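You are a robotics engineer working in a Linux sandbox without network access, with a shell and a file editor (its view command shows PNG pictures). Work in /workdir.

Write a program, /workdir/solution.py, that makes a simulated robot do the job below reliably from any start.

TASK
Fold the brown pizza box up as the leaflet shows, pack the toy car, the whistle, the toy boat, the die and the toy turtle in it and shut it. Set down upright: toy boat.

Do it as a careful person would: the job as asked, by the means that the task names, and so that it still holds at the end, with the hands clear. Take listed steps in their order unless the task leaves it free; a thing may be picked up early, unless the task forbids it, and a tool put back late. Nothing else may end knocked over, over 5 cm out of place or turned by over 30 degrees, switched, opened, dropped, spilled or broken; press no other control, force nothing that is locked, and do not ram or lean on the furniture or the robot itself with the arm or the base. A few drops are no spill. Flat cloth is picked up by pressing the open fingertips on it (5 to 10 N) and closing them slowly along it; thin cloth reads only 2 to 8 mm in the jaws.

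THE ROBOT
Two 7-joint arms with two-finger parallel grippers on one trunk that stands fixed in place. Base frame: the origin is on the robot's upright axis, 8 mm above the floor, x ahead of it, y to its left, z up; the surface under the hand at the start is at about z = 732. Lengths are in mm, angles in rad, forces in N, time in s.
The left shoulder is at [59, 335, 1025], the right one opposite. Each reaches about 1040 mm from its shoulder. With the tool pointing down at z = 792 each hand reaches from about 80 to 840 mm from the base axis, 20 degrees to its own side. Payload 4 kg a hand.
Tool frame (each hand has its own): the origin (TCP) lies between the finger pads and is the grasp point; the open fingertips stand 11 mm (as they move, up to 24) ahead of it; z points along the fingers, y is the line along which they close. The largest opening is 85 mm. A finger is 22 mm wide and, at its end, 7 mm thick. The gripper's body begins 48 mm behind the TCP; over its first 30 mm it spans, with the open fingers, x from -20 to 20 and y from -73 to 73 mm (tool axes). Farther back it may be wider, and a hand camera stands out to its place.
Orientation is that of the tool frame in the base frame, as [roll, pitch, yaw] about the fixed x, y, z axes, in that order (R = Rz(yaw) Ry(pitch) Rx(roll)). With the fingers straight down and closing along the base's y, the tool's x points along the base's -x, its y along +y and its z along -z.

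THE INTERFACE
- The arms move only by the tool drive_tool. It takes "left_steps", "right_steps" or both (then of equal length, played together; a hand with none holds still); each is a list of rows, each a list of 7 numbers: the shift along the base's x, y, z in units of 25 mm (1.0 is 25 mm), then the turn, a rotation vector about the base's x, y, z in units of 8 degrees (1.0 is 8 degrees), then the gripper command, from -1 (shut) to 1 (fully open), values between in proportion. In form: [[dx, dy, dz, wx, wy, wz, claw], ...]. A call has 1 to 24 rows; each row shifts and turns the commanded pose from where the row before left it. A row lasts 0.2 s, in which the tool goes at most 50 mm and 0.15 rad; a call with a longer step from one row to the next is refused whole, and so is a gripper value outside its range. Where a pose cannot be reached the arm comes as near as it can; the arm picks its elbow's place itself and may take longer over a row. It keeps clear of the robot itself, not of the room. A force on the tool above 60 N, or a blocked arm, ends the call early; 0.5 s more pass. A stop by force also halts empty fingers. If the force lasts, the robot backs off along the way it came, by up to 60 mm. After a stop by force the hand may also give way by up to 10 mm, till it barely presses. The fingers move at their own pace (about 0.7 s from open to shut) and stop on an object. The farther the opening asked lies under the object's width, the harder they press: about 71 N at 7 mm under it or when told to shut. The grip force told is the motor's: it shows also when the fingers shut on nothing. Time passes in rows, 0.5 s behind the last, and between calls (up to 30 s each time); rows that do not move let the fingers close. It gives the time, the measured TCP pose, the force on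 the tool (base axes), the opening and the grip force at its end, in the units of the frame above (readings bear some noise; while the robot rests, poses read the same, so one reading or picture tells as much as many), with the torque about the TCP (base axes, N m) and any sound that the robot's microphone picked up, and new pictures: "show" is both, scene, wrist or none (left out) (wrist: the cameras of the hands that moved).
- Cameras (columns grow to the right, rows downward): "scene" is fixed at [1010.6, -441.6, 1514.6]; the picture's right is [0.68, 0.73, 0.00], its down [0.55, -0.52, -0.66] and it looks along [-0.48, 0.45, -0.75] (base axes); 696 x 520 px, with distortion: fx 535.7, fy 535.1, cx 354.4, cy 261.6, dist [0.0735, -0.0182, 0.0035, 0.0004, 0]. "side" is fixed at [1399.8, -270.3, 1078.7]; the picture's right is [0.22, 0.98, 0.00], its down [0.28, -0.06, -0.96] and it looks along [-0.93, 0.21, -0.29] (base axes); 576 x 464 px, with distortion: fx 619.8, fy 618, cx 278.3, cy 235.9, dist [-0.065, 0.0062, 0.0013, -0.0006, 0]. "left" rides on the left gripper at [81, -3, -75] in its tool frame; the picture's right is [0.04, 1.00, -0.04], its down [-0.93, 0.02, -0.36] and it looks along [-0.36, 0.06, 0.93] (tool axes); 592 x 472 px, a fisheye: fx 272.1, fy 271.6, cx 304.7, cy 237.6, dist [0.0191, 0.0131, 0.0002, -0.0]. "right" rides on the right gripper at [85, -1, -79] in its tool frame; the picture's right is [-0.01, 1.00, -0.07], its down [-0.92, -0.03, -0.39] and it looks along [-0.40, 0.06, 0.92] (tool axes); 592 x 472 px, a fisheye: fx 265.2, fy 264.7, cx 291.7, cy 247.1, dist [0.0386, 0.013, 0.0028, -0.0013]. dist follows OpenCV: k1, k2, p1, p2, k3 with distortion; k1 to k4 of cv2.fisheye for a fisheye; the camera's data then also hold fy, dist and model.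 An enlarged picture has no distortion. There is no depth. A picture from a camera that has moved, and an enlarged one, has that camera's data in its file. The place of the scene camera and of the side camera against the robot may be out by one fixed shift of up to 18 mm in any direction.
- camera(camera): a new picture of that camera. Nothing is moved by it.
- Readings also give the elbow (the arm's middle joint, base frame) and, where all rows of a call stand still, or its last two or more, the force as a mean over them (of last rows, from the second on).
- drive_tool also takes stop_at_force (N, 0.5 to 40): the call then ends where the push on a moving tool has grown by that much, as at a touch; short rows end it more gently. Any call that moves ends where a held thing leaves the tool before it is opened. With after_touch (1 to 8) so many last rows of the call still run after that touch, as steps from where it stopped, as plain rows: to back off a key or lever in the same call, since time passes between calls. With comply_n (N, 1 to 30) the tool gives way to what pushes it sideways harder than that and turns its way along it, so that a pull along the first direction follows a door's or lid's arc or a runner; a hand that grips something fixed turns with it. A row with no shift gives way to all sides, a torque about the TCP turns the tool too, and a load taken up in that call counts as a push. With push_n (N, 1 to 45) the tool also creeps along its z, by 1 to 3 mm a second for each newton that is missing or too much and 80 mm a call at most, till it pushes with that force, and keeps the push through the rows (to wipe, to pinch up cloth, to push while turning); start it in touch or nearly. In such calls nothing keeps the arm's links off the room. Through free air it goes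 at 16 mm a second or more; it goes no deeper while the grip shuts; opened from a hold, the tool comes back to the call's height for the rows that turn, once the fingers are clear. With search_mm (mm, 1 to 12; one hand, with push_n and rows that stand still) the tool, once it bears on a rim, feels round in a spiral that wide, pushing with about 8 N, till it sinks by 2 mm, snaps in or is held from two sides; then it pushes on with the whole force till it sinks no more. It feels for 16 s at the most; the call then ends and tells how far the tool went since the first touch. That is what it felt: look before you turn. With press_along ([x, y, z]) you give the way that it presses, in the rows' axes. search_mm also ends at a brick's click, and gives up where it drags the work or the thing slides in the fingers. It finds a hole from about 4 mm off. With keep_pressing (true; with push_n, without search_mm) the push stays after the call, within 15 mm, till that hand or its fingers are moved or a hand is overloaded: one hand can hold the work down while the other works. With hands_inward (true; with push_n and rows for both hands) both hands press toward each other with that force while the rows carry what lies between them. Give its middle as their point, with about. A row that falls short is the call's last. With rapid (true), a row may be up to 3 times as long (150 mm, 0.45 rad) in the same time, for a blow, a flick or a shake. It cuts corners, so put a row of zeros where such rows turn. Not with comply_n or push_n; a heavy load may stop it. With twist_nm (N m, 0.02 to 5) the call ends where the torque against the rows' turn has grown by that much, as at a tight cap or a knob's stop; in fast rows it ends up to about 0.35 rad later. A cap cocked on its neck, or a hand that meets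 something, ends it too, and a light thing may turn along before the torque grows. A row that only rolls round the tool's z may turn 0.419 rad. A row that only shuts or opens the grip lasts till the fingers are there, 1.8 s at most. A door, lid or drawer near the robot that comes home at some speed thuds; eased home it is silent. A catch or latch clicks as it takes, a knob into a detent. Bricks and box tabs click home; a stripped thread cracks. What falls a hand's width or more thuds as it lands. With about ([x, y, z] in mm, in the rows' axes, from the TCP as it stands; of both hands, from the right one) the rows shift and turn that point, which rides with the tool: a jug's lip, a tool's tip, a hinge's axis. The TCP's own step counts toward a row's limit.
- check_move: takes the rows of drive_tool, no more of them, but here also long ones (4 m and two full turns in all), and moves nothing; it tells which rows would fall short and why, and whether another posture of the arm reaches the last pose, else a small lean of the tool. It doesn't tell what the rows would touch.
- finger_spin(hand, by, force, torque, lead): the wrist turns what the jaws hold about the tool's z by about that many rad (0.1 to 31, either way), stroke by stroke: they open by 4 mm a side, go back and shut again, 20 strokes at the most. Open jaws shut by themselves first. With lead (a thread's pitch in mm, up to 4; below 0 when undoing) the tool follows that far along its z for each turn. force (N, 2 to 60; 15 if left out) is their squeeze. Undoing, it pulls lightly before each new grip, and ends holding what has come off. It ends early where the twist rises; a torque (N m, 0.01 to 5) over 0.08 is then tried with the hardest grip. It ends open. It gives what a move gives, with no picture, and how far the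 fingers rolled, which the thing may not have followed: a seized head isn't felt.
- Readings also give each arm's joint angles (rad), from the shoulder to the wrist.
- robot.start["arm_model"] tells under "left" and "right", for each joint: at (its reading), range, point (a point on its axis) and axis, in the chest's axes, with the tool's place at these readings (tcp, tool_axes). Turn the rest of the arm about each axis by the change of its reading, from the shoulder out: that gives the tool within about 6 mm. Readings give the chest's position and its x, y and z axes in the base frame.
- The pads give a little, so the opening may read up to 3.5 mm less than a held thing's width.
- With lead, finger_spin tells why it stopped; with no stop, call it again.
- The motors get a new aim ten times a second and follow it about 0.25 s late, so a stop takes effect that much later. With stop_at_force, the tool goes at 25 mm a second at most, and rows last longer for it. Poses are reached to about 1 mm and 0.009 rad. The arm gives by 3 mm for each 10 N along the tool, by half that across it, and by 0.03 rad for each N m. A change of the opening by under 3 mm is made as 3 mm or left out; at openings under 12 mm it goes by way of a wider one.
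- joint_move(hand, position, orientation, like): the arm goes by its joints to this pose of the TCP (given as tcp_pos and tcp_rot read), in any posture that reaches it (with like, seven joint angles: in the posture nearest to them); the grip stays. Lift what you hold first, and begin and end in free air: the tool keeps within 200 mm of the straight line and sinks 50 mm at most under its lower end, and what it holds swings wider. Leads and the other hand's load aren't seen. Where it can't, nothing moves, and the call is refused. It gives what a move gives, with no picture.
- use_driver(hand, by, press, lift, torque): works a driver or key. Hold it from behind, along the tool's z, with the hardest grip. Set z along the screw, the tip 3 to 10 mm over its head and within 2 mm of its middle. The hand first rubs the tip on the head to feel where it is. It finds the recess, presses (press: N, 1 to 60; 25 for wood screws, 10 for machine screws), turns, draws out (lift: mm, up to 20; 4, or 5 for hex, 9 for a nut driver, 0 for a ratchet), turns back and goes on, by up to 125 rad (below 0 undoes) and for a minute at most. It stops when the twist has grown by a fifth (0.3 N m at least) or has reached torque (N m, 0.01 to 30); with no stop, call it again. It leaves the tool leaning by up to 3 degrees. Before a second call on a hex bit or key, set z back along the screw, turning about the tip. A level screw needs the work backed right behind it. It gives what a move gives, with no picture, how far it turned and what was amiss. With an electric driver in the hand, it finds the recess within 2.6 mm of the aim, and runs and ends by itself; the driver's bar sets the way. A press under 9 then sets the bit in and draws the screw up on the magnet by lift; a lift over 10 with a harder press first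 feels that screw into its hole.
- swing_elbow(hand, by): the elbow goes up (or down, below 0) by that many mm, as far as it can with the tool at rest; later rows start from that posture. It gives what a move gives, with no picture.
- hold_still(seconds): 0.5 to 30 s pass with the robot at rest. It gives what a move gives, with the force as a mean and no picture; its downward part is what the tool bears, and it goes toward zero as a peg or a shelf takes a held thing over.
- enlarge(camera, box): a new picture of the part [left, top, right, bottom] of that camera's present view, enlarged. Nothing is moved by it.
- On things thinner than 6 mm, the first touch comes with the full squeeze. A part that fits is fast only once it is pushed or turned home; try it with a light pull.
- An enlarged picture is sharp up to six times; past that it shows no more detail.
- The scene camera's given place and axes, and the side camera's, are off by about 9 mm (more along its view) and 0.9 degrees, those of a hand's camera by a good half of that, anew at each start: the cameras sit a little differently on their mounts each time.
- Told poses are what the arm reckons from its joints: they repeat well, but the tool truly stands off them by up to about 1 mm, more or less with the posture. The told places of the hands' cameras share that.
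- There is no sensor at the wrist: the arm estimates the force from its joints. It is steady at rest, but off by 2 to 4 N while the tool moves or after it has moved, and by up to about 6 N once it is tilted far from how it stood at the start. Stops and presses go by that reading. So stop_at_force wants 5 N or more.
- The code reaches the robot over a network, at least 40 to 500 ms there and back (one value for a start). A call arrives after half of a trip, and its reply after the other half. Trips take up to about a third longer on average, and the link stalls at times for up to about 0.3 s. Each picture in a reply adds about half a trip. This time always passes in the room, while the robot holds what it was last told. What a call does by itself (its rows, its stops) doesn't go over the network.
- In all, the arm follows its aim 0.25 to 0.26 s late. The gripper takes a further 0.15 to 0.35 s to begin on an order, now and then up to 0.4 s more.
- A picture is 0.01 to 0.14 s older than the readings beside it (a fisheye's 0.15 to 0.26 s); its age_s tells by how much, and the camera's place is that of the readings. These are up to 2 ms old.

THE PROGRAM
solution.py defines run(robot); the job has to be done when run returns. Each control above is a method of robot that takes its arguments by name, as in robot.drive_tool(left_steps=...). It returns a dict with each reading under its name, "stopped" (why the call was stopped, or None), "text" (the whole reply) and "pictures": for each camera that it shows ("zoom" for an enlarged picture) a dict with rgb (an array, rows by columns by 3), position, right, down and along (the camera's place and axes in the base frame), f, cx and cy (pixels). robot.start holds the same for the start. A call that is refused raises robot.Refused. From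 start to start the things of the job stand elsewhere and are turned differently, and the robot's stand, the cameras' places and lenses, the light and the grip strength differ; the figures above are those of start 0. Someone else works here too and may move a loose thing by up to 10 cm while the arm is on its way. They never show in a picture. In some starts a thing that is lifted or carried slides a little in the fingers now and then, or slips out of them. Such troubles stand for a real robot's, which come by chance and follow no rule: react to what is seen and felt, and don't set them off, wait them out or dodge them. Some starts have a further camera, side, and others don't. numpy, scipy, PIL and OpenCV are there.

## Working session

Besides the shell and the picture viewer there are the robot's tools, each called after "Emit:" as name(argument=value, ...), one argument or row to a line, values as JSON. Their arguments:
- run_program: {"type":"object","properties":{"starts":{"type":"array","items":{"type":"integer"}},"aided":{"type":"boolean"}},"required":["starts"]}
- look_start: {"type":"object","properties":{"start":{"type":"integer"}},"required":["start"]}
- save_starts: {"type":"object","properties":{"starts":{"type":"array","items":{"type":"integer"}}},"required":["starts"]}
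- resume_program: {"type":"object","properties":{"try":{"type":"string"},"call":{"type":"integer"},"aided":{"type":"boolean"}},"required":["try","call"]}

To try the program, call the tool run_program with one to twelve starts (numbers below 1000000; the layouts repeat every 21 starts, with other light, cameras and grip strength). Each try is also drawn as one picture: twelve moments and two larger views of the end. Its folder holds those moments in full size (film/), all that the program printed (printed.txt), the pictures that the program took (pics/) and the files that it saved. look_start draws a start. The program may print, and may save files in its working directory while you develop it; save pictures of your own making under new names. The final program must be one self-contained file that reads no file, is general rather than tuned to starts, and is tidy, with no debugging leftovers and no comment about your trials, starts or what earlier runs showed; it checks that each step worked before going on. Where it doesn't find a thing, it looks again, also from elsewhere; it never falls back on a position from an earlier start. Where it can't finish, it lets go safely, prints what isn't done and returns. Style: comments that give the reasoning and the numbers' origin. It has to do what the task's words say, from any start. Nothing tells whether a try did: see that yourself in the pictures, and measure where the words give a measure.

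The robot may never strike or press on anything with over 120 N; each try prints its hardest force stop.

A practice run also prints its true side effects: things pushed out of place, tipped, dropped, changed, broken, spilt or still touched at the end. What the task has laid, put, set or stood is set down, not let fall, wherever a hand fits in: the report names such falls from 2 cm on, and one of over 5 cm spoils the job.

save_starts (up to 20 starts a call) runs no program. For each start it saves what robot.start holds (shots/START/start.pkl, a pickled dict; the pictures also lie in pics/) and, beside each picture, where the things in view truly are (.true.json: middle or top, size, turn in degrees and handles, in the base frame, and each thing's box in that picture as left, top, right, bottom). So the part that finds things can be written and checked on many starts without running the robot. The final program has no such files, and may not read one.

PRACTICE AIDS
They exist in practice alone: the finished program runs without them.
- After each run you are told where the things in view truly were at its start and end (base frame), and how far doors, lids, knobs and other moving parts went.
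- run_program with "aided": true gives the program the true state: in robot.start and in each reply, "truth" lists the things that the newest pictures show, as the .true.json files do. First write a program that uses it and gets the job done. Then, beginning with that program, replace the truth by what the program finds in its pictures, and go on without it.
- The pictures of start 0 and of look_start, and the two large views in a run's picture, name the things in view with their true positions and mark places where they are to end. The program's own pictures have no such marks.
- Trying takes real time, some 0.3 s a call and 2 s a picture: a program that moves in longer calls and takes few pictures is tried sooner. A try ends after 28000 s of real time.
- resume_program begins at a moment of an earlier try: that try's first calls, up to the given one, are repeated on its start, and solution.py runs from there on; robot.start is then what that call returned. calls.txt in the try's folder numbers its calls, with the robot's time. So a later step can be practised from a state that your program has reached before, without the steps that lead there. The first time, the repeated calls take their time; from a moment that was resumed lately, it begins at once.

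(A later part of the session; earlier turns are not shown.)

```bash
cd /workdir && cat dev/src/a_head.py dev/src/b_box.py
```

```text
"""Fold the pizza box as its leaflet shows, pack five toys in it and shut it.

The order is the leaflet's: sides, ears, front wall, inner wall, back wall, wings and
flap, then the toys, then the lid. One hand always holds the light box while the other
folds. Card springs back by nearly half, so each crease is bent well past square.

The box is followed by fitting a jointed model of it to the edges in the pictures. That
gives its place before each step and the angles of its creases after it.

Lengths are in mm and angles in degrees, but for the joints' (rad).
"""
import itertools
import re

import cv2
import numpy as np
from scipy.spatial.transform import Rotation

X, Y, Z = np.eye(3)
HANDS = ('left', 'right')
OTHER = {'left': 'right', 'right': 'left'}


class Failed(Exception):
    """A step did not work, or cannot be done safely."""


def vec(*numbers):
    return np.array(numbers, float)


def unit(v):
    return v / np.linalg.norm(v)


def cos_sin(degrees):
    return np.cos(np.radians(degrees)), np.sin(np.radians(degrees))


def turn(axis, degrees):
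    """The matrix that turns about an axis."""
    return Rotation.from_rotvec(unit(axis) * np.radians(degrees)).as_matrix()


def towards(start, end, degrees):
    """The direction that lies so many degrees from one unit vector to a second, square one."""
    c, s = cos_sin(degrees)
    return c * start + s * end


def wrapped(degrees):
    return (degrees + 180) % 360 - 180


class Blocks:
    """Cuboids to keep clear of, each given as (middle, axes in columns, half sizes)."""

    def __init__(self, blocks):
        self.middles, self.axes, self.halves = (np.array(part, float) for part in zip(*blocks))

    def local(self, points):
        return (points - self.middles[:, None]) @ self.axes

    def distance(self, points):
        outside = np.maximum(0, abs(self.local(points)) - self.halves[:, None])
        return np.linalg.norm(outside, axis=2).min(axis=0)

    def hide(self, points, eye):
        """For each flat block and each point, whether the block lies between point and eye."""
        start, end = self.local(points), self.local(eye[None])
        part = start[..., 2:] / (start - end)[..., 2:]
        return (abs(part[..., 0] - 0.5) < 0.5) & (
            abs(start + part * (end - start)) < self.halves[:, None]).all(axis=2)


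# ---------------------------------------------------------------------------------------
# The box. Its frame lies on the table under the middle of its base: x across, y to the
# lid, z up. The figures are measured on the die-cut blank.

CARD = 3.0          # thickness; the creases turn about the card's middle
HALF = 81.5         # from the middle to each of the base's four creases
SIDE_EDGE = 122.7   # from the middle to a flat side's outer edge
WALL = 41.2         # a wall, from its crease to its top
EAR = 78.0          # from the middle to the ears' creases
RIM = 6.8           # the strip between front wall and inner wall
FRONT = -78.0       # the middle of the finished double front wall
LID = 153.3         # from the lid's crease to the flap's
WING = 77.0         # from the middle to a wing's crease


def mirrored(outline):
    return [(-x, y) for x, y in reversed(outline)]


def whole(right_half):
    return right_half + mirrored(right_half)


def cut_blank():
    """Each panel: its parent, a point on its crease, the way out from there, its outline."""
    panels = {
        'base': (None, None, None, whole([(HALF, -HALF), (HALF, HALF)])),
        'front': ('base', -HALF * Y, -Y, whole([(83, -122.6), (83, -HALF)])),
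        'rim': ('front', -122.6 * Y, -Y, whole([(78.5, -129.4), (78.5, -122.6)])),
        'inner': ('rim', -129.4 * Y, -Y, whole([(28, -167.4), (29, -170.4), (61, -170.4), (62, -167.4),
                                                (76, -167.4), (78.5, -129.4)])),
        'back': ('base', HALF * Y, Y, whole([(HALF, HALF), (HALF, 122.8)])),
        'lid': ('back', 122.8 * Y, Y, whole([(WING, 122.8), (WING, 276.1)])),
        'flap': ('lid', 276.1 * Y, Y, whole([(72, 276.1), (61, 308.4)])),
    }
    pairs = {
        'side': ('base', HALF * X, X, [(HALF, -EAR), (SIDE_EDGE, -EAR), (SIDE_EDGE, EAR), (HALF, EAR)]),
        'front ear': ('side', -EAR * Y, -Y, [(84.5, -EAR), (84.5, -130.4), (110.5, -130.4),
                                             (120.6, -110.4), (120.6, -EAR)]),
        'back ear': ('side', EAR * Y, Y, [(120.6, EAR), (120.6, 107.6), (110.5, 127.6),
                                          (84.5, 127.6), (84.5, EAR)]),
        'wing': ('lid', WING * X, X, [(WING, 129.5), (84, 131), (92, 137), (100, 147.5),
                                      (110, 166), (110, 256.5), (WING, 270)]),
    }
    for (name, (parent, crease, out, outline)), side in itertools.product(pairs.items(), (1, -1)):
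        flip = vec(side, 1, 1)
        panels[name, side] = ((parent, side) if parent in pairs else parent, crease * flip,
                              out * flip, outline if side > 0 else mirrored(outline))
    return panels


PANELS = cut_blank()


class Box:
    """Where the box stands and how far each crease is folded (0 is flat)."""

    def __init__(self, origin, yaw, folds=None):
        self.origin, self.yaw = np.array(origin, float), yaw
        self.axes = turn(Z, yaw)
        self.x, self.y = self.axes[:, 0], self.axes[:, 1]
        self.folds = dict(folds or dict.fromkeys(PANELS, 0.0))

    def __call__(self, x, y, z):
        return self.origin + self.axes @ (x, y, z)

    def local(self, point):
        return (point - self.origin) @ self.axes

    def frames(self):
        """For each panel, the turn and shift that take it from the flat blank into the room."""
        frames = {'base': (self.axes, self.origin)}
        for name, (parent, crease, out, _) in PANELS.items():
            if parent:
                axes, shift = frames[parent]
                fold, pivot = turn(np.cross(out, Z), self.folds[name]), crease + CARD / 2 * Z
                frames[name] = axes @ fold, shift + axes @ (pivot - fold @ pivot)
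        return frames

    def blocks(self):
        blocks = []
        for name, (axes, shift) in self.frames().items():
            low, high = np.min(PANELS[name][3], axis=0), np.max(PANELS[name][3], axis=0)
            blocks.append((shift + axes @ vec(*(low + high), CARD) / 2, axes,
                           vec(*(high - low), CARD) / 2))
        return blocks


def oblong(x0, x1, y0, y1, *heights):
    return list(itertools.product((x0, x1), (y0, y1), heights))


def disc(x, y, radius, *heights):
    return [(x + radius * c, y + radius * s, z) for c, s in map(cos_sin, range(0, 360, 30)) for z in heights]


# Each toy in the task's order: its length, width and height, good to some percent; two weighted
# sums of red, green and blue that are both positive only for its hue; and its coloured parts.
TOYS = {
    'toy car': ((48, 28, 22), ((0, -1, 1), (-1.6, 1.3, 0.3)),
                [oblong(-24, 24, -11.5, 11.5, 4, 13) + oblong(-14, 6, -10, 10, 22)]),
    'whistle': ((51, 25, 18), ((1, -1.7, 0.7), (1, 0.5, -1.5)),
                [disc(-13, 0, 12.5, 0, 18), oblong(-13, 25.5, 5.5, 12.5, 1, 17)]),
    'toy boat': ((49, 25, 28), ((-1.3, 2.3, -1), (2, -1, -1)),
                 [oblong(-24.5, 0, -12.5, 12.5, 3, 12) + disc(8, 0, 12.5, 3, 12) + [(24.5, 0, 12)],
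                  oblong(-18, 2, -8, 8, 12, 21)]),
    'die': ((24, 24, 24), ((-0.4, -0.9, 1.3), (2, -1.7, -0.3)), [oblong(-11.5, 11.5, -11.5, 11.5, 1, 23)]),
    'toy turtle': ((44, 30, 20), ((-1, 1, 0), (0, 1, -1)),
                   [disc(-5, 0, 15, 4, 10) + disc(-5, 0, 7, 20), disc(16, 0, 5.5, 5, 11)]
                   + [disc(x, y, 4, 1, 5) for x in (7, -16) for y in (11.5, -11.5)]),
}


class Toy:
    def __init__(self, name, foot, yaw):
        self.name, self.foot, self.yaw = name, foot, yaw
        self.size = vec(*TOYS[name][0])

    def block(self):
        return self.foot + Z * self.size[2] / 2, turn(Z, self.yaw), self.size / 2


def leaflet_block(foot, yaw):
    """The leaflet, 420 by 328, leans back on a stand at 54 degrees from the middle of its foot."""
    axes = turn(Z, yaw) @ turn(X, 54)
    return foot + 164 * axes[:, 1], axes, vec(210, 164, 0)
```

```bash
cd /workdir && cat dev/src/c_arms.py
```

```text
# ---------------------------------------------------------------------------------------
# The arms. A pose is (point between the fingertips, tool axes, opening).

DOWN = np.diag([-1.0, 1, -1])   # the tool's axes with the fingers straight down

# Balls that cover gripper, camera and wrist (tool x, y, z, radius), and balls that cover
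# the arm (weights of shoulder, elbow and wrist, radius).
HAND_BALLS = vec((0, 40, -55, 32), (0, -40, -55, 32), (0, 0, -95, 46), (0, 0, -145, 48),
                 (0, 0, -195, 48), (0, 0, -250, 55), (-50, 0, -135, 36), (85, 0, -85, 28),
                 (55, 25, -150, 28), (55, -25, -150, 28))
ARM_BALLS = vec((0, 0, 1, 62), (0, .2, .8, 52), (0, .4, .6, 48), (0, .6, .4, 50),
                (0, .8, .2, 55), (.25, .75, 0, 60), (.5, .5, 0, 55), (0, 1, 0, 72))
RADII = np.r_[HAND_BALLS[:, 3], ARM_BALLS[:, 3]]
WRIST = 309   # from the TCP back to the middle of the wrist

# A route's margin is its least gap in mm, or its least way to a joint's limit in 0.01 rad.
# The arm model is good to about 6 mm; more than 20 is not worth searching for.
LEAST_MARGIN, GOOD_MARGIN = 4, 20


def tip_ahead(opening):
    """How far the fingertips stand ahead of the TCP: they swing on links 57 mm long."""
    return np.sqrt(57.15 ** 2 - (opening / 2 - 5.3) ** 2) - 32.8


def upright(camera):
    """Tool axes with the fingers down and the camera on the given side."""
    return np.stack([camera, np.cross(camera, Z), -Z], axis=1)


def leaned(axes, way, degrees):
    """These tool axes with the hand's body leaned over that way."""
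    return turn(np.cross(Z, way), degrees) @ axes


def coming_from(back, camera):
    """Tool axes with the hand's body that way from the tips, and the camera near that side."""
    x = unit(camera - back * (camera @ back))
    return np.stack([x, np.cross(x, back), -back], axis=1)


def tilt_and_yaw(axes):
    normal = np.cross(axes[:, 2], Z)
    sine = np.linalg.norm(normal)
    tilt = normal / max(sine, 1e-9) * np.arctan2(sine, -axes[2, 2])
    level = Rotation.from_rotvec(-tilt).as_matrix() @ axes @ DOWN
    return tilt, np.degrees(np.arctan2(level[1, 0], level[0, 0]))


def shifted(pose, shift):
    return pose[0] + shift, pose[1], pose[2]


def opened(pose, opening):
    return pose[0], pose[1], opening


def rows_along(start, way, step=40, turn_step=0.14, long_way=False):
    """Cut a way into rows of (TCP, axes, opening). Tilt and yaw are blended apart, so a hand
    that turns round never leans more than at either end."""
    rows = []
    for (tip0, axes0, gap0), (tip1, axes1, gap1) in zip([start] + way, way):
        (tilt0, yaw0), (tilt1, yaw1) = tilt_and_yaw(axes0), tilt_and_yaw(axes1)
        spin = wrapped(yaw1 - yaw0)
        if long_way and abs(spin) > 1:
            spin -= 360 * np.sign(spin)
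        angle = (1.05 * np.hypot(np.linalg.norm(tilt1 - tilt0), np.radians(spin))
                 + 0.3 * np.linalg.norm(np.cross(tilt0, tilt1)))
        count = int(max(1, np.ceil(np.linalg.norm(tip1 - tip0) / step - 1e-6),
                        np.ceil(angle / turn_step)))
        for part in np.arange(1, count + 1) / count:
            axes = (Rotation.from_rotvec(tilt0 + (tilt1 - tilt0) * part).as_matrix()
                    @ turn(Z, yaw0 + spin * part) @ DOWN)
            gap = gap0 + (gap1 - gap0) * part
            rows.append((tip0 + (tip1 - tip0) * part - axes[:, 2] * tip_ahead(gap), axes, gap))
    return rows


def finger_points(opening):
    """Points along the gripper's edges, in the tool frame. The pads are 38 long, 22 wide and
    7.5 thick; behind them the links spread to the gripper's body."""
    back = np.arange(0, 105, 8)
    wide = np.interp(back, (38, 48), (11, 19))
    outer = opening / 2 + np.interp(back, (32, 48, 72, 100), (7.5, 22, 48 - opening / 4, 63 - opening / 2.6))
    return np.vstack([np.stack([x * wide, y * across, tip_ahead(opening) - back], axis=1)
                      for x in (1, -1) for y in (1, -1)
                      for across in (outer, np.full(len(back), opening / 2))])


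class Chain:
    """One arm's joints, to try a route out before the arm goes along it."""

    def __init__(self, model, chest, chest_axes):
        to_base = np.array(chest_axes)
        self.rest, self.limits = np.array(model['at']), np.array(model['range'])
        self.points = model['point'] @ to_base + chest
        self.spins = np.array([unit(axis) for axis in model['axis'] @ to_base])
        self.crosses = [np.cross(np.eye(3), spin) for spin in self.spins]
        self.tcp, self.tool = model['tcp'] @ to_base + chest, (model['tool_axes'] @ to_base).T
        self.shoulder = self.points[1]

    def forward(self, joints):
        """TCP, tool axes, and each joint's point and axis."""
        axes, shift = np.eye(3), np.zeros(3)
        points, spins = np.empty((7, 3)), np.empty((7, 3))
        for i, (angle, cross) in enumerate(zip(joints - self.rest, self.crosses)):
            points[i], spins[i] = axes @ self.points[i] + shift, axes @ self.spins[i]
            axes = axes + axes @ (np.sin(angle) * cross + (1 - np.cos(angle)) * cross @ cross)
            shift = points[i] - axes @ self.points[i]
        return axes @ self.tcp + shift, axes @ self.tool, points, spins

    def step(self, joints, tcp, tool):
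        """The joints after a row, and their margin. The robot moves them as little as it can."""
        for _ in range(3):
            at, axes, points, spins = self.forward(joints)
            jacobian = np.vstack([np.cross(spins, at - points).T / 1000, spins.T])
            miss = np.r_[(tcp - at) / 1000, Rotation.from_matrix(tool @ axes.T).as_rotvec()]
            joints = joints + jacobian.T @ np.linalg.solve(
                jacobian @ jacobian.T + 1e-4 * np.eye(6), miss)
            if np.linalg.norm(miss) < 0.01:
                break
        if np.linalg.norm(miss[:3]) > 0.02:
            return joints, -100
        return joints, 100 * min(min(joints - self.limits[:, 0]), min(self.limits[:, 1] - joints))

    def swing(self, joints, third):
        """Postures, 0.35 rad apart, that swing the elbow round with the tool at rest till the
        third joint reads so much. None if a limit is in the way."""
        tcp, tool = self.forward(joints)[:2]
        postures = [joints]
        for _ in range(80):
            if abs(joints[2] - third) < 0.03:
                return postures[1:] + ([] if joints is postures[-1] else [joints])
            push = np.clip(2 * (third - joints[2]), -0.3, 0.3)
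            joints, margin = self.step(joints + push * np.eye(7)[2], tcp, tool)
            if margin < 3:
                break
            if abs(joints - postures[-1]).max() > 0.35:
                postures.append(joints)
        return None

    def balls(self, joints):
        tcp, tool, points, _ = self.forward(joints)
        return np.vstack([tcp + HAND_BALLS[:, :3] @ tool.T, ARM_BALLS[:, :3] @ points[[1, 3, 5]]])


class Arms:
    """Moves the hands. Rows count from the commanded pose, which lies deeper than the measured
    one while a hand presses, so that pose is kept here."""

    def __init__(self, robot):
        self.robot, self.reading, self.clicks = robot, robot.start, 0
        self.chains = {hand: Chain(robot.start['arm_model'][hand], robot.start['chest position'],
                                   robot.start['chest axes']) for hand in HANDS}
        self.told = {hand: (*self.measured(hand), min(85, self.opening(hand))) for hand in HANDS}
        self.leaflet = None
        self.left_needs = None   # a y that the right elbow is to stay right of, for the left arm's sake

    def take(self, reply):
        self.reading = reply
        self.clicks += sum(line.count('click') for line in reply['text'].split('\n')
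                           if line.startswith('heard'))

    def measured(self, hand):
        return (vec(*self.reading[hand + '_tcp_pos']),
                Rotation.from_euler('xyz', self.reading[hand + '_tcp_rot']).as_matrix())

    def opening(self, hand):
        return self.reading[hand + '_opening']

    def joints(self, hand):
        return vec(*self.reading[hand + '_joint angles'])

    def force(self, hand):
        return vec(*self.reading[hand + '_contact_force'])

    def tip(self, hand):
        tcp, axes = self.measured(hand)
        return tcp + axes[:, 2] * tip_ahead(self.opening(hand))

    def pose(self, hand):
        tcp, axes, opening = self.told[hand]
        return tcp + axes[:, 2] * tip_ahead(opening), axes, opening

    def balls(self, hand):
        return self.chains[hand].balls(self.joints(hand))

    def wait(self, seconds):
        self.take(self.robot.hold_still(seconds=seconds))

    def steps(self, hand, rows, carrying=False):
        """Rows as drive_tool wants them, none longer than it allows. A hand that carries is told
        to shut, whatever opening its poses have."""
        steps = []
        for tcp, axes, opening in rows:
            was_at, was_turned, _ = self.told[hand]
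            shift, spin = tcp - was_at, Rotation.from_matrix(axes @ was_turned.T).as_rotvec()
            shift = shift / max(1, np.linalg.norm(shift) / 49.5)
            spin = spin / max(1, np.linalg.norm(spin) / 0.148)
            steps.append(np.r_[shift / 25, np.degrees(spin) / 8,
                               -1 if carrying else np.clip(opening / 42.5 - 1, -1, 1)].tolist())
            self.told[hand] = (was_at + shift, Rotation.from_rotvec(spin).as_matrix() @ was_turned,
                               opening)
        return steps

    def play(self, hand, rows, carrying=False, **feel):
        """Go through the rows. Returns whether a touch that was asked for ended them."""
        other, press = OTHER[hand], None
        while rows:
            steps = {hand + '_steps': self.steps(hand, rows[:24], carrying)}
            if press:
                steps[other + '_steps'] = self.steps(other, [press] * len(rows[:24]))
            self.take(self.robot.drive_tool(**steps, **feel))
            why, text = self.reading['stopped'], self.reading['text']
            if 'out of reach' in text or 'leant' in text:
                why = 'it cannot get there'
            if not why:
                rows, press = rows[24:], None
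                continue
            # Any stop takes both hands' commanded poses back to where they are.
            press = self.told[other]
            self.told = {h: (*self.measured(h), self.told[h][2]) for h in HANDS}
            if feel:
                return True
            if carrying or 'left the tool' not in why:
                raise Failed(f'the {hand} hand was stopped: {why}')
            # Card that was only pushed has left the fingers: go on, with the other's press.
            rows = rows[max(1, int(re.search(r'row (\d+)', text).group(1)) - 1):]
        return False

    def follow(self, hand, way, step=40, **how):
        return self.play(hand, rows_along(self.pose(hand), list(way), step), **how)

    def shift(self, hand, shift, step=40, **how):
        return self.follow(hand, [shifted(self.pose(hand), shift)], step, **how)

    def grip(self, hand, opening):
        """Move the fingers with their tips staying level, and give the opening they get to."""
        self.follow(hand, [opened(self.pose(hand), opening)] * 2)
        return self.opening(hand)

    def hand_margin(self, hand, rows, things):
        """The part of the margin that needs no joints. Arm straight and arm folded, the wrist
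        is 735 and 243 from the shoulder. Things on the table are known better than the arm's
        shape, so a gap to them counts 2.5 times."""
        margin = GOOD_MARGIN
        for tcp, axes, opening in rows:
            reach = np.linalg.norm(tcp - WRIST * axes[:, 2] - self.chains[hand].shoulder)
            balls, radii = tcp + HAND_BALLS[:, :3] @ axes.T, HAND_BALLS[:, 3]
            margin = min(margin, 735 - reach, reach - 243, *(self.leaflet.distance(balls) - radii))
            if things:
                fingers = tcp + finger_points(opening) @ axes.T
                margin = min(margin, 2.5 * things.distance(fingers).min(),
                             2.5 * (things.distance(balls) - radii)[2:].min())
            if margin < LEAST_MARGIN:
                break
        return margin

    def fits(self, hand, poses, things):
        rows = [(tip - axes[:, 2] * tip_ahead(opening), axes, opening) for tip, axes, opening in poses]
        return self.hand_margin(hand, rows, None) > 15 and self.hand_margin(hand, rows, things) > 7

    def arm_margin(self, hand, joints, rows, floor):
        """The margin of the joints, to the other arm and to the leaflet. The elbow is kept above
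        the shoulder, where there is no furniture. Gives up under the floor."""
        chain, others, margin = self.chains[hand], self.balls(OTHER[hand]), GOOD_MARGIN
        for tcp, axes, _ in rows:
            joints, to_limit = chain.step(joints, tcp, axes)
            balls = chain.balls(joints)
            apart = np.linalg.norm(balls[:, None] - others, axis=2) - RADII - RADII[:, None]
            margin = min(margin, to_limit, apart.min(), *(self.leaflet.distance(balls) - RADII),
                         (balls[-1, 2] - chain.shoulder[2] - 25) / 4)
            if margin < floor:
                break
        # For what comes next, the elbow had better not end up hanging over towards the other
        # arm, nor the forearm twisted far round.
        inwards = unit(np.cross(Z, balls[len(HAND_BALLS)] - chain.shoulder)) * (1 if hand == 'right' else -1)
        hanging, twisted = ((balls[-1] - chain.shoulder) @ inwards - 50) / 40, 6 * (abs(joints[4]) - 1.6)
        if hand == 'right' and self.left_needs is not None:
            hanging = max(hanging, (balls[-1, 1] - self.left_needs) / 3)
        return min(margin, GOOD_MARGIN - max(0, hanging) - max(0, twisted))

    def travels(self, hand, goal, things):
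        """For either way of turning, the best of a straight way to the goal and some over the
        top, as (rows, margin, cost)."""
        start = self.pose(hand)
        for long_way in (False, True):
            found = []
            for rise in (0, 50, 110, 180):
                top = min(start[0][2], goal[0][2]) + rise
                way = [shifted(end, Z * max(0, top - end[0][2])) for end in (start, goal) if rise]
                rows = rows_along(start, way + [goal], long_way=long_way)
                found.append((rows, self.hand_margin(hand, rows, things), 2 * long_way + rise / 100))
                if found[-1][1] >= GOOD_MARGIN:
                    break
            yield max(found, key=lambda travel: travel[1] - travel[2])

    def prepare(self, hand, routes, things, touching=True, carrying=False):
        """Choose among routes, each a list of legs, each a list of poses; go to the first pose of
        the best and return its legs. Earlier routes are preferred. The way there keeps clear of
        the things, and so does a route that is not meant to touch them."""
        chain, joints = self.chains[hand], self.joints(hand)
        swings = [[]] + list(filter(None, (chain.swing(joints, j) for j in (0, .4, -.4, .8, -.8))))
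        best, best_score, rank = None, -np.inf, -1
        for legs in routes:
            first, *rest = itertools.chain(*legs)
            work = rows_along(first, [first] + rest, 60 if touching else 15, 0.25)
            work_margin = self.hand_margin(hand, work, None if touching else things)
            if work_margin < LEAST_MARGIN:
                continue
            rank += 1
            dislike = 3 * np.sqrt(rank)
            if GOOD_MARGIN - dislike <= best_score:
                break
            if work_margin - dislike <= best_score:
                continue
            for (rows, travel_margin, cost), (k, swing) in itertools.product(
                    self.travels(hand, first, things), enumerate(swings)):
                cost += dislike + k / 3
                floor, margin = max(LEAST_MARGIN, best_score + cost), min(work_margin, travel_margin)
                if margin > floor:
                    margin = min(margin, self.arm_margin(hand, ([joints] + swing)[-1], rows + work, floor))
                if margin > floor:
                    best, best_score = (legs, rows, swing), margin - cost
        if not best:
            raise Failed(f'the {hand} hand has no clear way')
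        legs, rows, swing = best
        tcp, axes, _ = self.told[hand]
        for posture in swing:
            self.take(self.robot.joint_move(
                hand=hand, position=tcp.tolist(), like=posture.tolist(),
                orientation=Rotation.from_matrix(axes).as_euler('xyz').tolist()))
        self.play(hand, rows, carrying)
        self.score = best_score, rank, len(rows), len(swing)  #DEV
        return legs
```

```bash
cd /workdir && cat dev/src/d_eyes.py
```

```text
# ---------------------------------------------------------------------------------------
# The eyes.

def outline_samples(outline, spacing=6):
    """Points along an outline that runs anticlockwise, and its direction at each."""
    points, ways = [], []
    for a, b in zip(outline, outline[1:] + outline[:1]):
        a, b = vec(*a, CARD / 2), vec(*b, CARD / 2)
        count = int(np.linalg.norm(b - a) / spacing)
        points += [a + (b - a) * (k + 0.5) / count for k in range(count)]
        ways += [unit(b - a)] * count
    return np.array(points), np.array(ways)


SAMPLES = {name: outline_samples(panel[3]) for name, panel in PANELS.items()}
OWNERS = np.repeat(np.arange(len(PANELS)), [len(points) for points, _ in SAMPLES.values()])
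FOREIGN = np.arange(len(PANELS))[:, None] != OWNERS   # for each panel, the other panels' points


def box_edges(frames, eye):
    """The outlines of those faces that look towards the eye: points, and directions that run
    anticlockwise as seen from there."""
    points, ways = [], []
    for name, (axes, shift) in frames.items():
        facing = np.sign((eye - shift) @ axes[:, 2] - CARD / 2)
        points.append((SAMPLES[name][0] + facing * CARD / 2 * Z) @ axes.T + shift)
        ways.append(facing * SAMPLES[name][1] @ axes.T)
    return np.vstack(points), np.vstack(ways)


def free_edges(box):
    """Which outline points are edges: cuts and folded creases, where no card goes straight on."""
    beyond = np.vstack([(SAMPLES[name][0] + 4 * np.cross(SAMPLES[name][1], Z)) @ axes.T + shift
                        for name, (axes, shift) in box.frames().items()])
    blocks = Blocks(box.blocks())
    return ~((abs(blocks.local(beyond)) < blocks.halves[:, None]).all(axis=2) & FOREIGN).any(axis=0)


class Picture:
    """A picture with its camera. The camera's mount holds how far it truly sits off its told
    place: a shift and a rotation vector in degrees, both in its own axes."""

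    def __init__(self, camera, data, arms, mounts):
        self.camera, self.data, self.mounts = camera, data, mounts
        # In logarithms, an edge is as strong in the shade as in the light.
        self.logs = cv2.GaussianBlur(np.log(data['rgb'].astype(np.float32) + 20), (0, 0), 0.8)
        self.robot = np.zeros(self.logs.shape[:2], np.uint8)
        for hand in HANDS:
            self.mask_arm(arms, hand)
        dx, dy = (cv2.Sobel(self.logs, cv2.CV_32F, *order, scale=1 / 8) for order in ((1, 0), (0, 1)))
        strength = (dx * dx + dy * dy).sum(axis=2, keepdims=True) + 0.06 ** 2
        grain = np.dstack([(dx * dx - dy * dy).sum(axis=2), 2 * (dx * dy).sum(axis=2)]) / strength
        self.grains = {0: grain * (self.robot[..., None] == 0)}

    def mask_arm(self, arms, hand):
        tcp, axes = arms.measured(hand)
        fingers = finger_points(arms.opening(hand) + 0.2)
        parts = [tcp + fingers[(fingers[:, 1] * side > 0) & (abs(fingers[:, 2] - z) < 20)] @ axes.T
                 for side in (1, -1) for z in (10, -15, -40, -65)]
        if hand != self.camera:
            ball = np.array([unit(vec(*way)) for way in itertools.product((-1, 0, 1), repeat=3) if any(way)])
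            parts += [middle + 1.15 * radius * ball for middle, radius in zip(arms.balls(hand), RADII)]
        for part in parts:
            if (part.mean(axis=0) - self.eye) @ self.data['along'] > 0:
                hull = cv2.convexHull(np.clip(self.project(part), -3000, 3000).astype(np.int32))
                cv2.fillConvexPoly(self.robot, hull, 1)

    def place(self):
        told = np.stack([self.data[axis] for axis in ('right', 'down', 'along')], axis=1)
        mount = self.mounts[self.camera]
        return (self.data['position'] + told @ mount[:3],
                told @ Rotation.from_rotvec(np.radians(mount[3:])).as_matrix())

    @property
    def eye(self):
        return self.place()[0]

    def project(self, points):
        eye, axes = self.place()
        data, (x, y, z) = self.data, np.moveaxis((points - eye) @ axes, -1, 0)
        if data.get('model') == 'fisheye':
            radius = np.hypot(x, y) + 1e-9
            angle = np.arctan2(radius, z)
            x, y = np.array([x, y]) * angle * np.polyval([*data['dist'][::-1], 1], angle ** 2) / radius
        else:
            x, y = np.clip(np.array([x, y]) / np.maximum(z, 1), -1.2, 1.2)
            k1, k2, p1, p2, k3 = data.get('dist', np.zeros(5))
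            r2 = x * x + y * y
            swell = np.polyval([k3, k2, k1, 1], r2) + 2 * (p1 * y + p2 * x)
            x, y = x * swell + p2 * r2, y * swell + p1 * r2
        return np.stack([data['f'] * x + data['cx'], data.get('fy', data['f']) * y + data['cy']], axis=-1)

    def edges(self, points, ways):
        """The pixels of outline points, and the way out of their face there."""
        pixels = self.project(points)
        along = self.project(points + ways) - pixels
        return pixels, along[..., ::-1] * (-1, 1) / (np.linalg.norm(along, axis=-1, keepdims=True) + 1e-9)

    @staticmethod
    def sample(image, pixels, outside=0):
        return cv2.remap(image, pixels.astype(np.float32), None, cv2.INTER_LINEAR, borderValue=outside)

    def shows(self, box):
        """Which of the box's outline points are edges in plain sight."""
        points, _ = box_edges(box.frames(), self.eye)
        behind_card = (Blocks(box.blocks()).hide(points, self.eye) & FOREIGN).any(axis=0)
        behind_robot = self.sample(self.robot, self.project(points)[None], outside=1)[0] > 0
        return free_edges(box) & ~behind_card & ~behind_robot

    def from_above(self, places, box):
        """The picture redrawn on a level grid of places, and where it has them in plain sight."""
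        pixels = self.project(places)
        hidden = Blocks(box.blocks()).hide(places.reshape(-1, 3), self.eye).any(axis=0)
        return (self.sample(self.data['rgb'], pixels),
                (self.sample(self.robot, pixels, outside=1) == 0) & ~hidden.reshape(places.shape[:2]))

    def match(self, points, ways, blur=0):
        """For each outline point, how well the picture's grain runs along it: 1 on a clear edge,
        0 on average elsewhere. A blur (mm) lets edges count that lie about so far off."""
        pixels, normals = self.edges(points, ways)
        if blur not in self.grains:
            width = blur * self.data['f'] / np.linalg.norm(points.mean(axis=(0, 1)) - self.eye)
            self.grains[blur] = cv2.GaussianBlur(self.grains[0], (0, 0), width) * np.hypot(1, 0.6 * width)
        grain, (x, y) = self.sample(self.grains[blur], pixels), np.moveaxis(normals, -1, 0)
        return grain[..., 0] * (x * x - y * y) + grain[..., 1] * 2 * x * y

    def nearest_edges(self, points, ways, reach):
        """For each outline point, the pixel of the picture's edge within reach (mm), and a normal
        as long as that edge is to be trusted. Card is mostly lighter than what lies beyond it:
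        the table, or its own dark flutes."""
        pixels, normals = self.edges(points, ways)
        scale = np.maximum(1, self.data['f'] / np.linalg.norm(points - self.eye, axis=1, keepdims=True))
        parts, out = np.linspace(-1, 1, 33), (normals * scale)[:, None]
        places = pixels[:, None] + out * reach * parts[:, None]
        fall = self.sample(self.logs, places - out / 2) - self.sample(self.logs, places + out / 2)
        strength = np.linalg.norm(fall, axis=2) * np.where(fall.sum(axis=2) > 0, 1, 0.4)
        peak = (strength > np.roll(strength, 1, axis=1)) & (strength >= np.roll(strength, -1, axis=1))
        trust = (peak & (abs(parts) < 1)) * strength ** 2 / (strength ** 2 + 0.08 ** 2)
        best = np.arange(len(points)), np.argmax(trust * np.exp(-parts ** 2), axis=1)
        return places[best], normals / scale * (trust / (1 + 4 * parts ** 2))[best][:, None]


def search(sights, middle, reach, step, turns):
    """Try outlines at every shift within reach and every turn about their middle. The sights
    are (picture, points, ways). Gives the best shift and turn."""
    steps = np.arange(-reach, reach + 1, step)
    shifts = np.array(list(itertools.product(steps, steps, [0])), float)
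    scores = []
    for spin in turns:
        about = turn(Z, spin).T
        scores.append(sum(picture.match((points - middle) @ about + middle + shifts[:, None],
                                        ways @ about, step / 2).sum(axis=1) for picture, points, ways in sights))
    best_turn, best_shift = np.unravel_index(np.argmax(scores), np.shape(scores))
    return shifts[best_shift], turns[best_turn]


DEBUG = []  #DEV


def grid(middle, reach, step):
    steps = np.arange(-reach, reach + 1, step)
    return middle + steps[None, :, None] * X + steps[:, None, None] * Y


def purity(rgb, name):
    """How strongly each pixel has a toy's hue. The root keeps its shaded faces in."""
    return np.maximum(0, (np.sqrt(rgb + 10.0) @ np.transpose(TOYS[name][1])).min(axis=2)).astype(np.float32)


def cut_out(rgb, seen, name):
    """How much of each pixel belongs to the toy in the middle, and how strong its hue is.

    Blur mixes the toy's rim with the table, and glare pales its top. So the hue only gives the
    toy's core. Round that, what counts is how far a colour is off the table's, in any shade.
    """
    hue, roots = purity(rgb, name), np.sqrt(rgb + 10.0)
    hue = cv2.GaussianBlur((hue - np.percentile(hue[seen], 55)) * seen, (0, 0), 1.5)
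    strongest = cv2.GaussianBlur(hue, (0, 0), 2.5)[35:-35, 35:-35].max()
    if strongest < 0.4:
        return None, 0
    core = hue > 0.4 * strongest
    toy, table = np.median(roots[core], axis=0), unit(np.median(roots[seen], axis=0))
    apart = toy - table * (toy @ table)
    share = np.clip(np.maximum(3 * roots @ apart / (toy @ apart), 4.5 * hue / strongest) - 0.7, 0, 1)
    round_core = cv2.dilate(core.astype(np.uint8), cv2.getStructuringElement(cv2.MORPH_ELLIPSE, (17, 17)))
    return cv2.morphologyEx((share * round_core).astype(np.float32), cv2.MORPH_CLOSE, np.ones((7, 7))) * seen, strongest


def match_toy(name, near, pictures, box):
    """Fit a toy's silhouette to its hue within 20 mm of a place. Gives the toy and how well the
    two overlap, from 0 to 1."""
    level, window, half = 10, 62, 42
    places, sights = grid(near + level * Z, window, 1), []
    for picture in pictures:
        rgb, seen = picture.from_above(places, box)
        if seen[half:-half, half:-half].mean() > 0.4:
            coloured, strongest = cut_out(rgb, seen, name)
            ray = picture.eye - near
            if strongest:
                sights.append((coloured, seen.astype(np.float32), ray / ray[2],
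                               min(strongest, 2) * picture.data['f'] / np.linalg.norm(ray)))
                DEBUG.append((rgb, coloured, strongest))  #DEV
    best = None, 0
    for yaw in range(0, 360, 6) if sights else ():
        both = either = 1e-9
        for coloured, seen, slant, weight in sights:
            shape = np.zeros((2 * half + 1,) * 2, np.float32)
            for part in TOYS[name][2]:
                corners = part @ turn(Z, yaw).T
                flat = (corners - slant * (corners[:, 2:] - level))[:, :2] + half
                cv2.fillConvexPoly(shape, cv2.convexHull((8 * flat).astype(np.int32)), 1, shift=3)
            overlap = cv2.matchTemplate(coloured, shape, cv2.TM_CCORR)
            both += weight * overlap
            either += weight * np.maximum(400, cv2.matchTemplate(seen, shape, cv2.TM_CCORR) + coloured.sum() - overlap)
        _, score, _, at = cv2.minMaxLoc(both / either)
        if score > best[1]:
            best = Toy(name, near + vec(*at, 0) - (window - half) * (X + Y), yaw), score
    return best


def spot_toys(names, pictures, box, edge):
    """Look for toys all over the table, up to the y of its left edge. Gives the likely places of each."""
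    places = grid(box.origin + 10 * Z, 450, 3)
    views = [picture.from_above(places, box) for picture in pictures]
    for name in names:
        hue = sum(purity(rgb, name) * seen for rgb, seen in views) / np.maximum(1, sum(seen for _, seen in views))
        blobs = (cv2.GaussianBlur(hue, (0, 0), 3) - 1.3 * cv2.GaussianBlur(hue, (0, 0), 9)) * (places[..., 1] < edge)
        spots = []
        for _ in range(4):
            spots.append(places.reshape(-1, 3)[blobs.argmax()] - 10 * Z)
            blobs[np.linalg.norm(places - spots[-1], axis=2) < 45] = -np.inf
        yield name, spots


class Eyes:
    """Keeps track of the box, the toys and the leaflet."""

    def __init__(self, robot, arms):
        self.robot, self.arms = robot, arms
        self.mounts = {camera: np.zeros(6) for camera in robot.start['pictures']}
        self.box, self.leaflet, self.toys = None, None, {}
        self.whole_scene, self.views = None, []

    def picture(self, camera, reply=None):
        reply = reply or self.robot.camera(camera=camera)
        return Picture(camera, *reply['pictures'].values(), self.arms, self.mounts)

    def close_up(self, middle, radius):
        """The scene camera's view, enlarged round a place."""
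        scene = self.whole_scene
        size = vec(*scene.robot.shape[::-1])
        half = size * min(0.5, radius * scene.data['f'] / np.linalg.norm(middle - scene.eye) / size[0])
        pixel = np.clip(scene.project(middle), half, size - half)
        frame = np.r_[pixel - half, pixel + half].astype(int).tolist()
        return self.picture('scene', self.robot.enlarge(camera='scene', box=frame))

    def sights(self, pictures, every=1):
        """For each picture that shows some of the box's edges: it, their points and their ways."""
        frames, sights = self.box.frames(), []
        for picture in pictures:
            shown = np.flatnonzero(picture.shows(self.box))[::every]
            if len(shown):
                sights.append((picture, *(part[shown] for part in box_edges(frames, picture.eye))))
        return sights

    def agreement(self, pictures):
        """How well the model's edges lie on those in the pictures: some 0.6 if they do."""
        matches = [picture.match(points[None], ways)[0] for picture, points, ways in self.sights(pictures)]
        return sum(map(np.sum, matches)) / max(60, sum(map(len, matches)))

    def seek_box(self, pictures, reach, step, turns):
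        sights, box = self.sights(pictures, every=3), self.box
        if sights:
            shift, spin = search(sights, box.origin, reach, step, turns)
            self.box = Box(box.origin + shift, box.yaw + spin, box.folds)

    def fit(self, pictures, reaches, folds=(), cameras=(), height=0.01):
        """Pull the model's edges onto the pictures' by least squares, taking edges from ever less
        far off (mm). The box's place is free, and so are the named folds and cameras' mounts, each
        within its spread; the cameras' spreads are the robot's data."""
        first, mounts = self.box, dict(self.mounts)
        spreads = np.concatenate([(30, 30, height, 10), [6] * len(folds), *(
            np.repeat((3, 0.35) if camera in HANDS else (12, 0.6), 3) for camera in cameras)])

        def change(by):
            by = by * spreads
            self.box = Box(first.origin + by[:3], first.yaw + by[3], first.folds)
            for name, degrees in zip(folds, by[4:]):
                self.box.folds[name] += degrees
            self.mounts.update(zip(cameras, by[4 + len(folds):].reshape(-1, 6)))
            return self.box.frames()

        def misses(by):
            frames = change(by)
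            return np.concatenate([by * reach] + [
                ((picture.project(box_edges(frames, picture.eye)[0][shown]) - goals) * pull).sum(axis=1)
                for picture, shown, goals, pull in targets])

        best = np.concatenate([np.zeros(4 + len(folds)), *(mounts[camera] for camera in cameras)]) / spreads
        for reach in reaches:
            frames, targets = change(best), []
            for picture in pictures:
                shown = picture.shows(self.box)
                if shown.any():
                    points, ways = (part[shown] for part in box_edges(frames, picture.eye))
                    targets.append((picture, shown, *picture.nearest_edges(points, ways, reach)))
            miss = misses(best)
            slopes = [(misses(best + 0.001 * one) - miss) / 0.001 for one in np.eye(len(best))]
            best = best - np.linalg.lstsq(np.transpose(slopes), miss, rcond=None)[0]
        change(best)

    def first_look(self):
        """Find the flat blank anywhere in front of the robot, and the leaflet to the left of it.
        The table's height is only roughly known yet, so the best match for each eighth of a turn
        is fitted before one is chosen."""
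        pictures = {camera: self.picture(camera) for camera in self.mounts}
        self.whole_scene, self.views = pictures['scene'], []
        flat = Box(vec(560, -80, 735), 0)
        outline = [part[free_edges(flat)][::3] for part in box_edges(flat.frames(), 2000 * Z)]
        for picture in (pictures[camera] for camera in ('scene', *HANDS)):
            found = {}
            for turns in np.arange(-180, 180, 3.75).reshape(8, -1):
                shift, yaw = search([(picture, *outline)], flat.origin, 264, 12, turns)
                self.box = Box(flat.origin + shift, yaw)
                self.fit([picture], (12, 8, 5, 3), height=10)
                found[self.agreement([picture])] = self.box
            self.box = found[max(found)]
            self.second = sorted(found)[-2]  #DEV
            if max(found) > 0.6:
                return self.find_leaflet(pictures.values(), self.box.origin + 240 * Y, 0, 192, 16, range(-24, 25, 3))
        self.box = None
        raise Failed('the flat box is not to be seen')

    def find_leaflet(self, pictures, foot, yaw, *range_of_search):
        axes = leaflet_block(foot, yaw)[1]
        points, ways = outline_samples(whole([(210, 0), (210, 328)]), 15)
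        shift, spin = search([(picture, foot + points @ axes.T, ways @ axes.T) for picture in pictures],
                             foot, *range_of_search)
        self.leaflet_foot, self.leaflet_yaw = foot + shift, yaw + spin
        self.leaflet = leaflet_block(foot + shift, yaw + spin)
```

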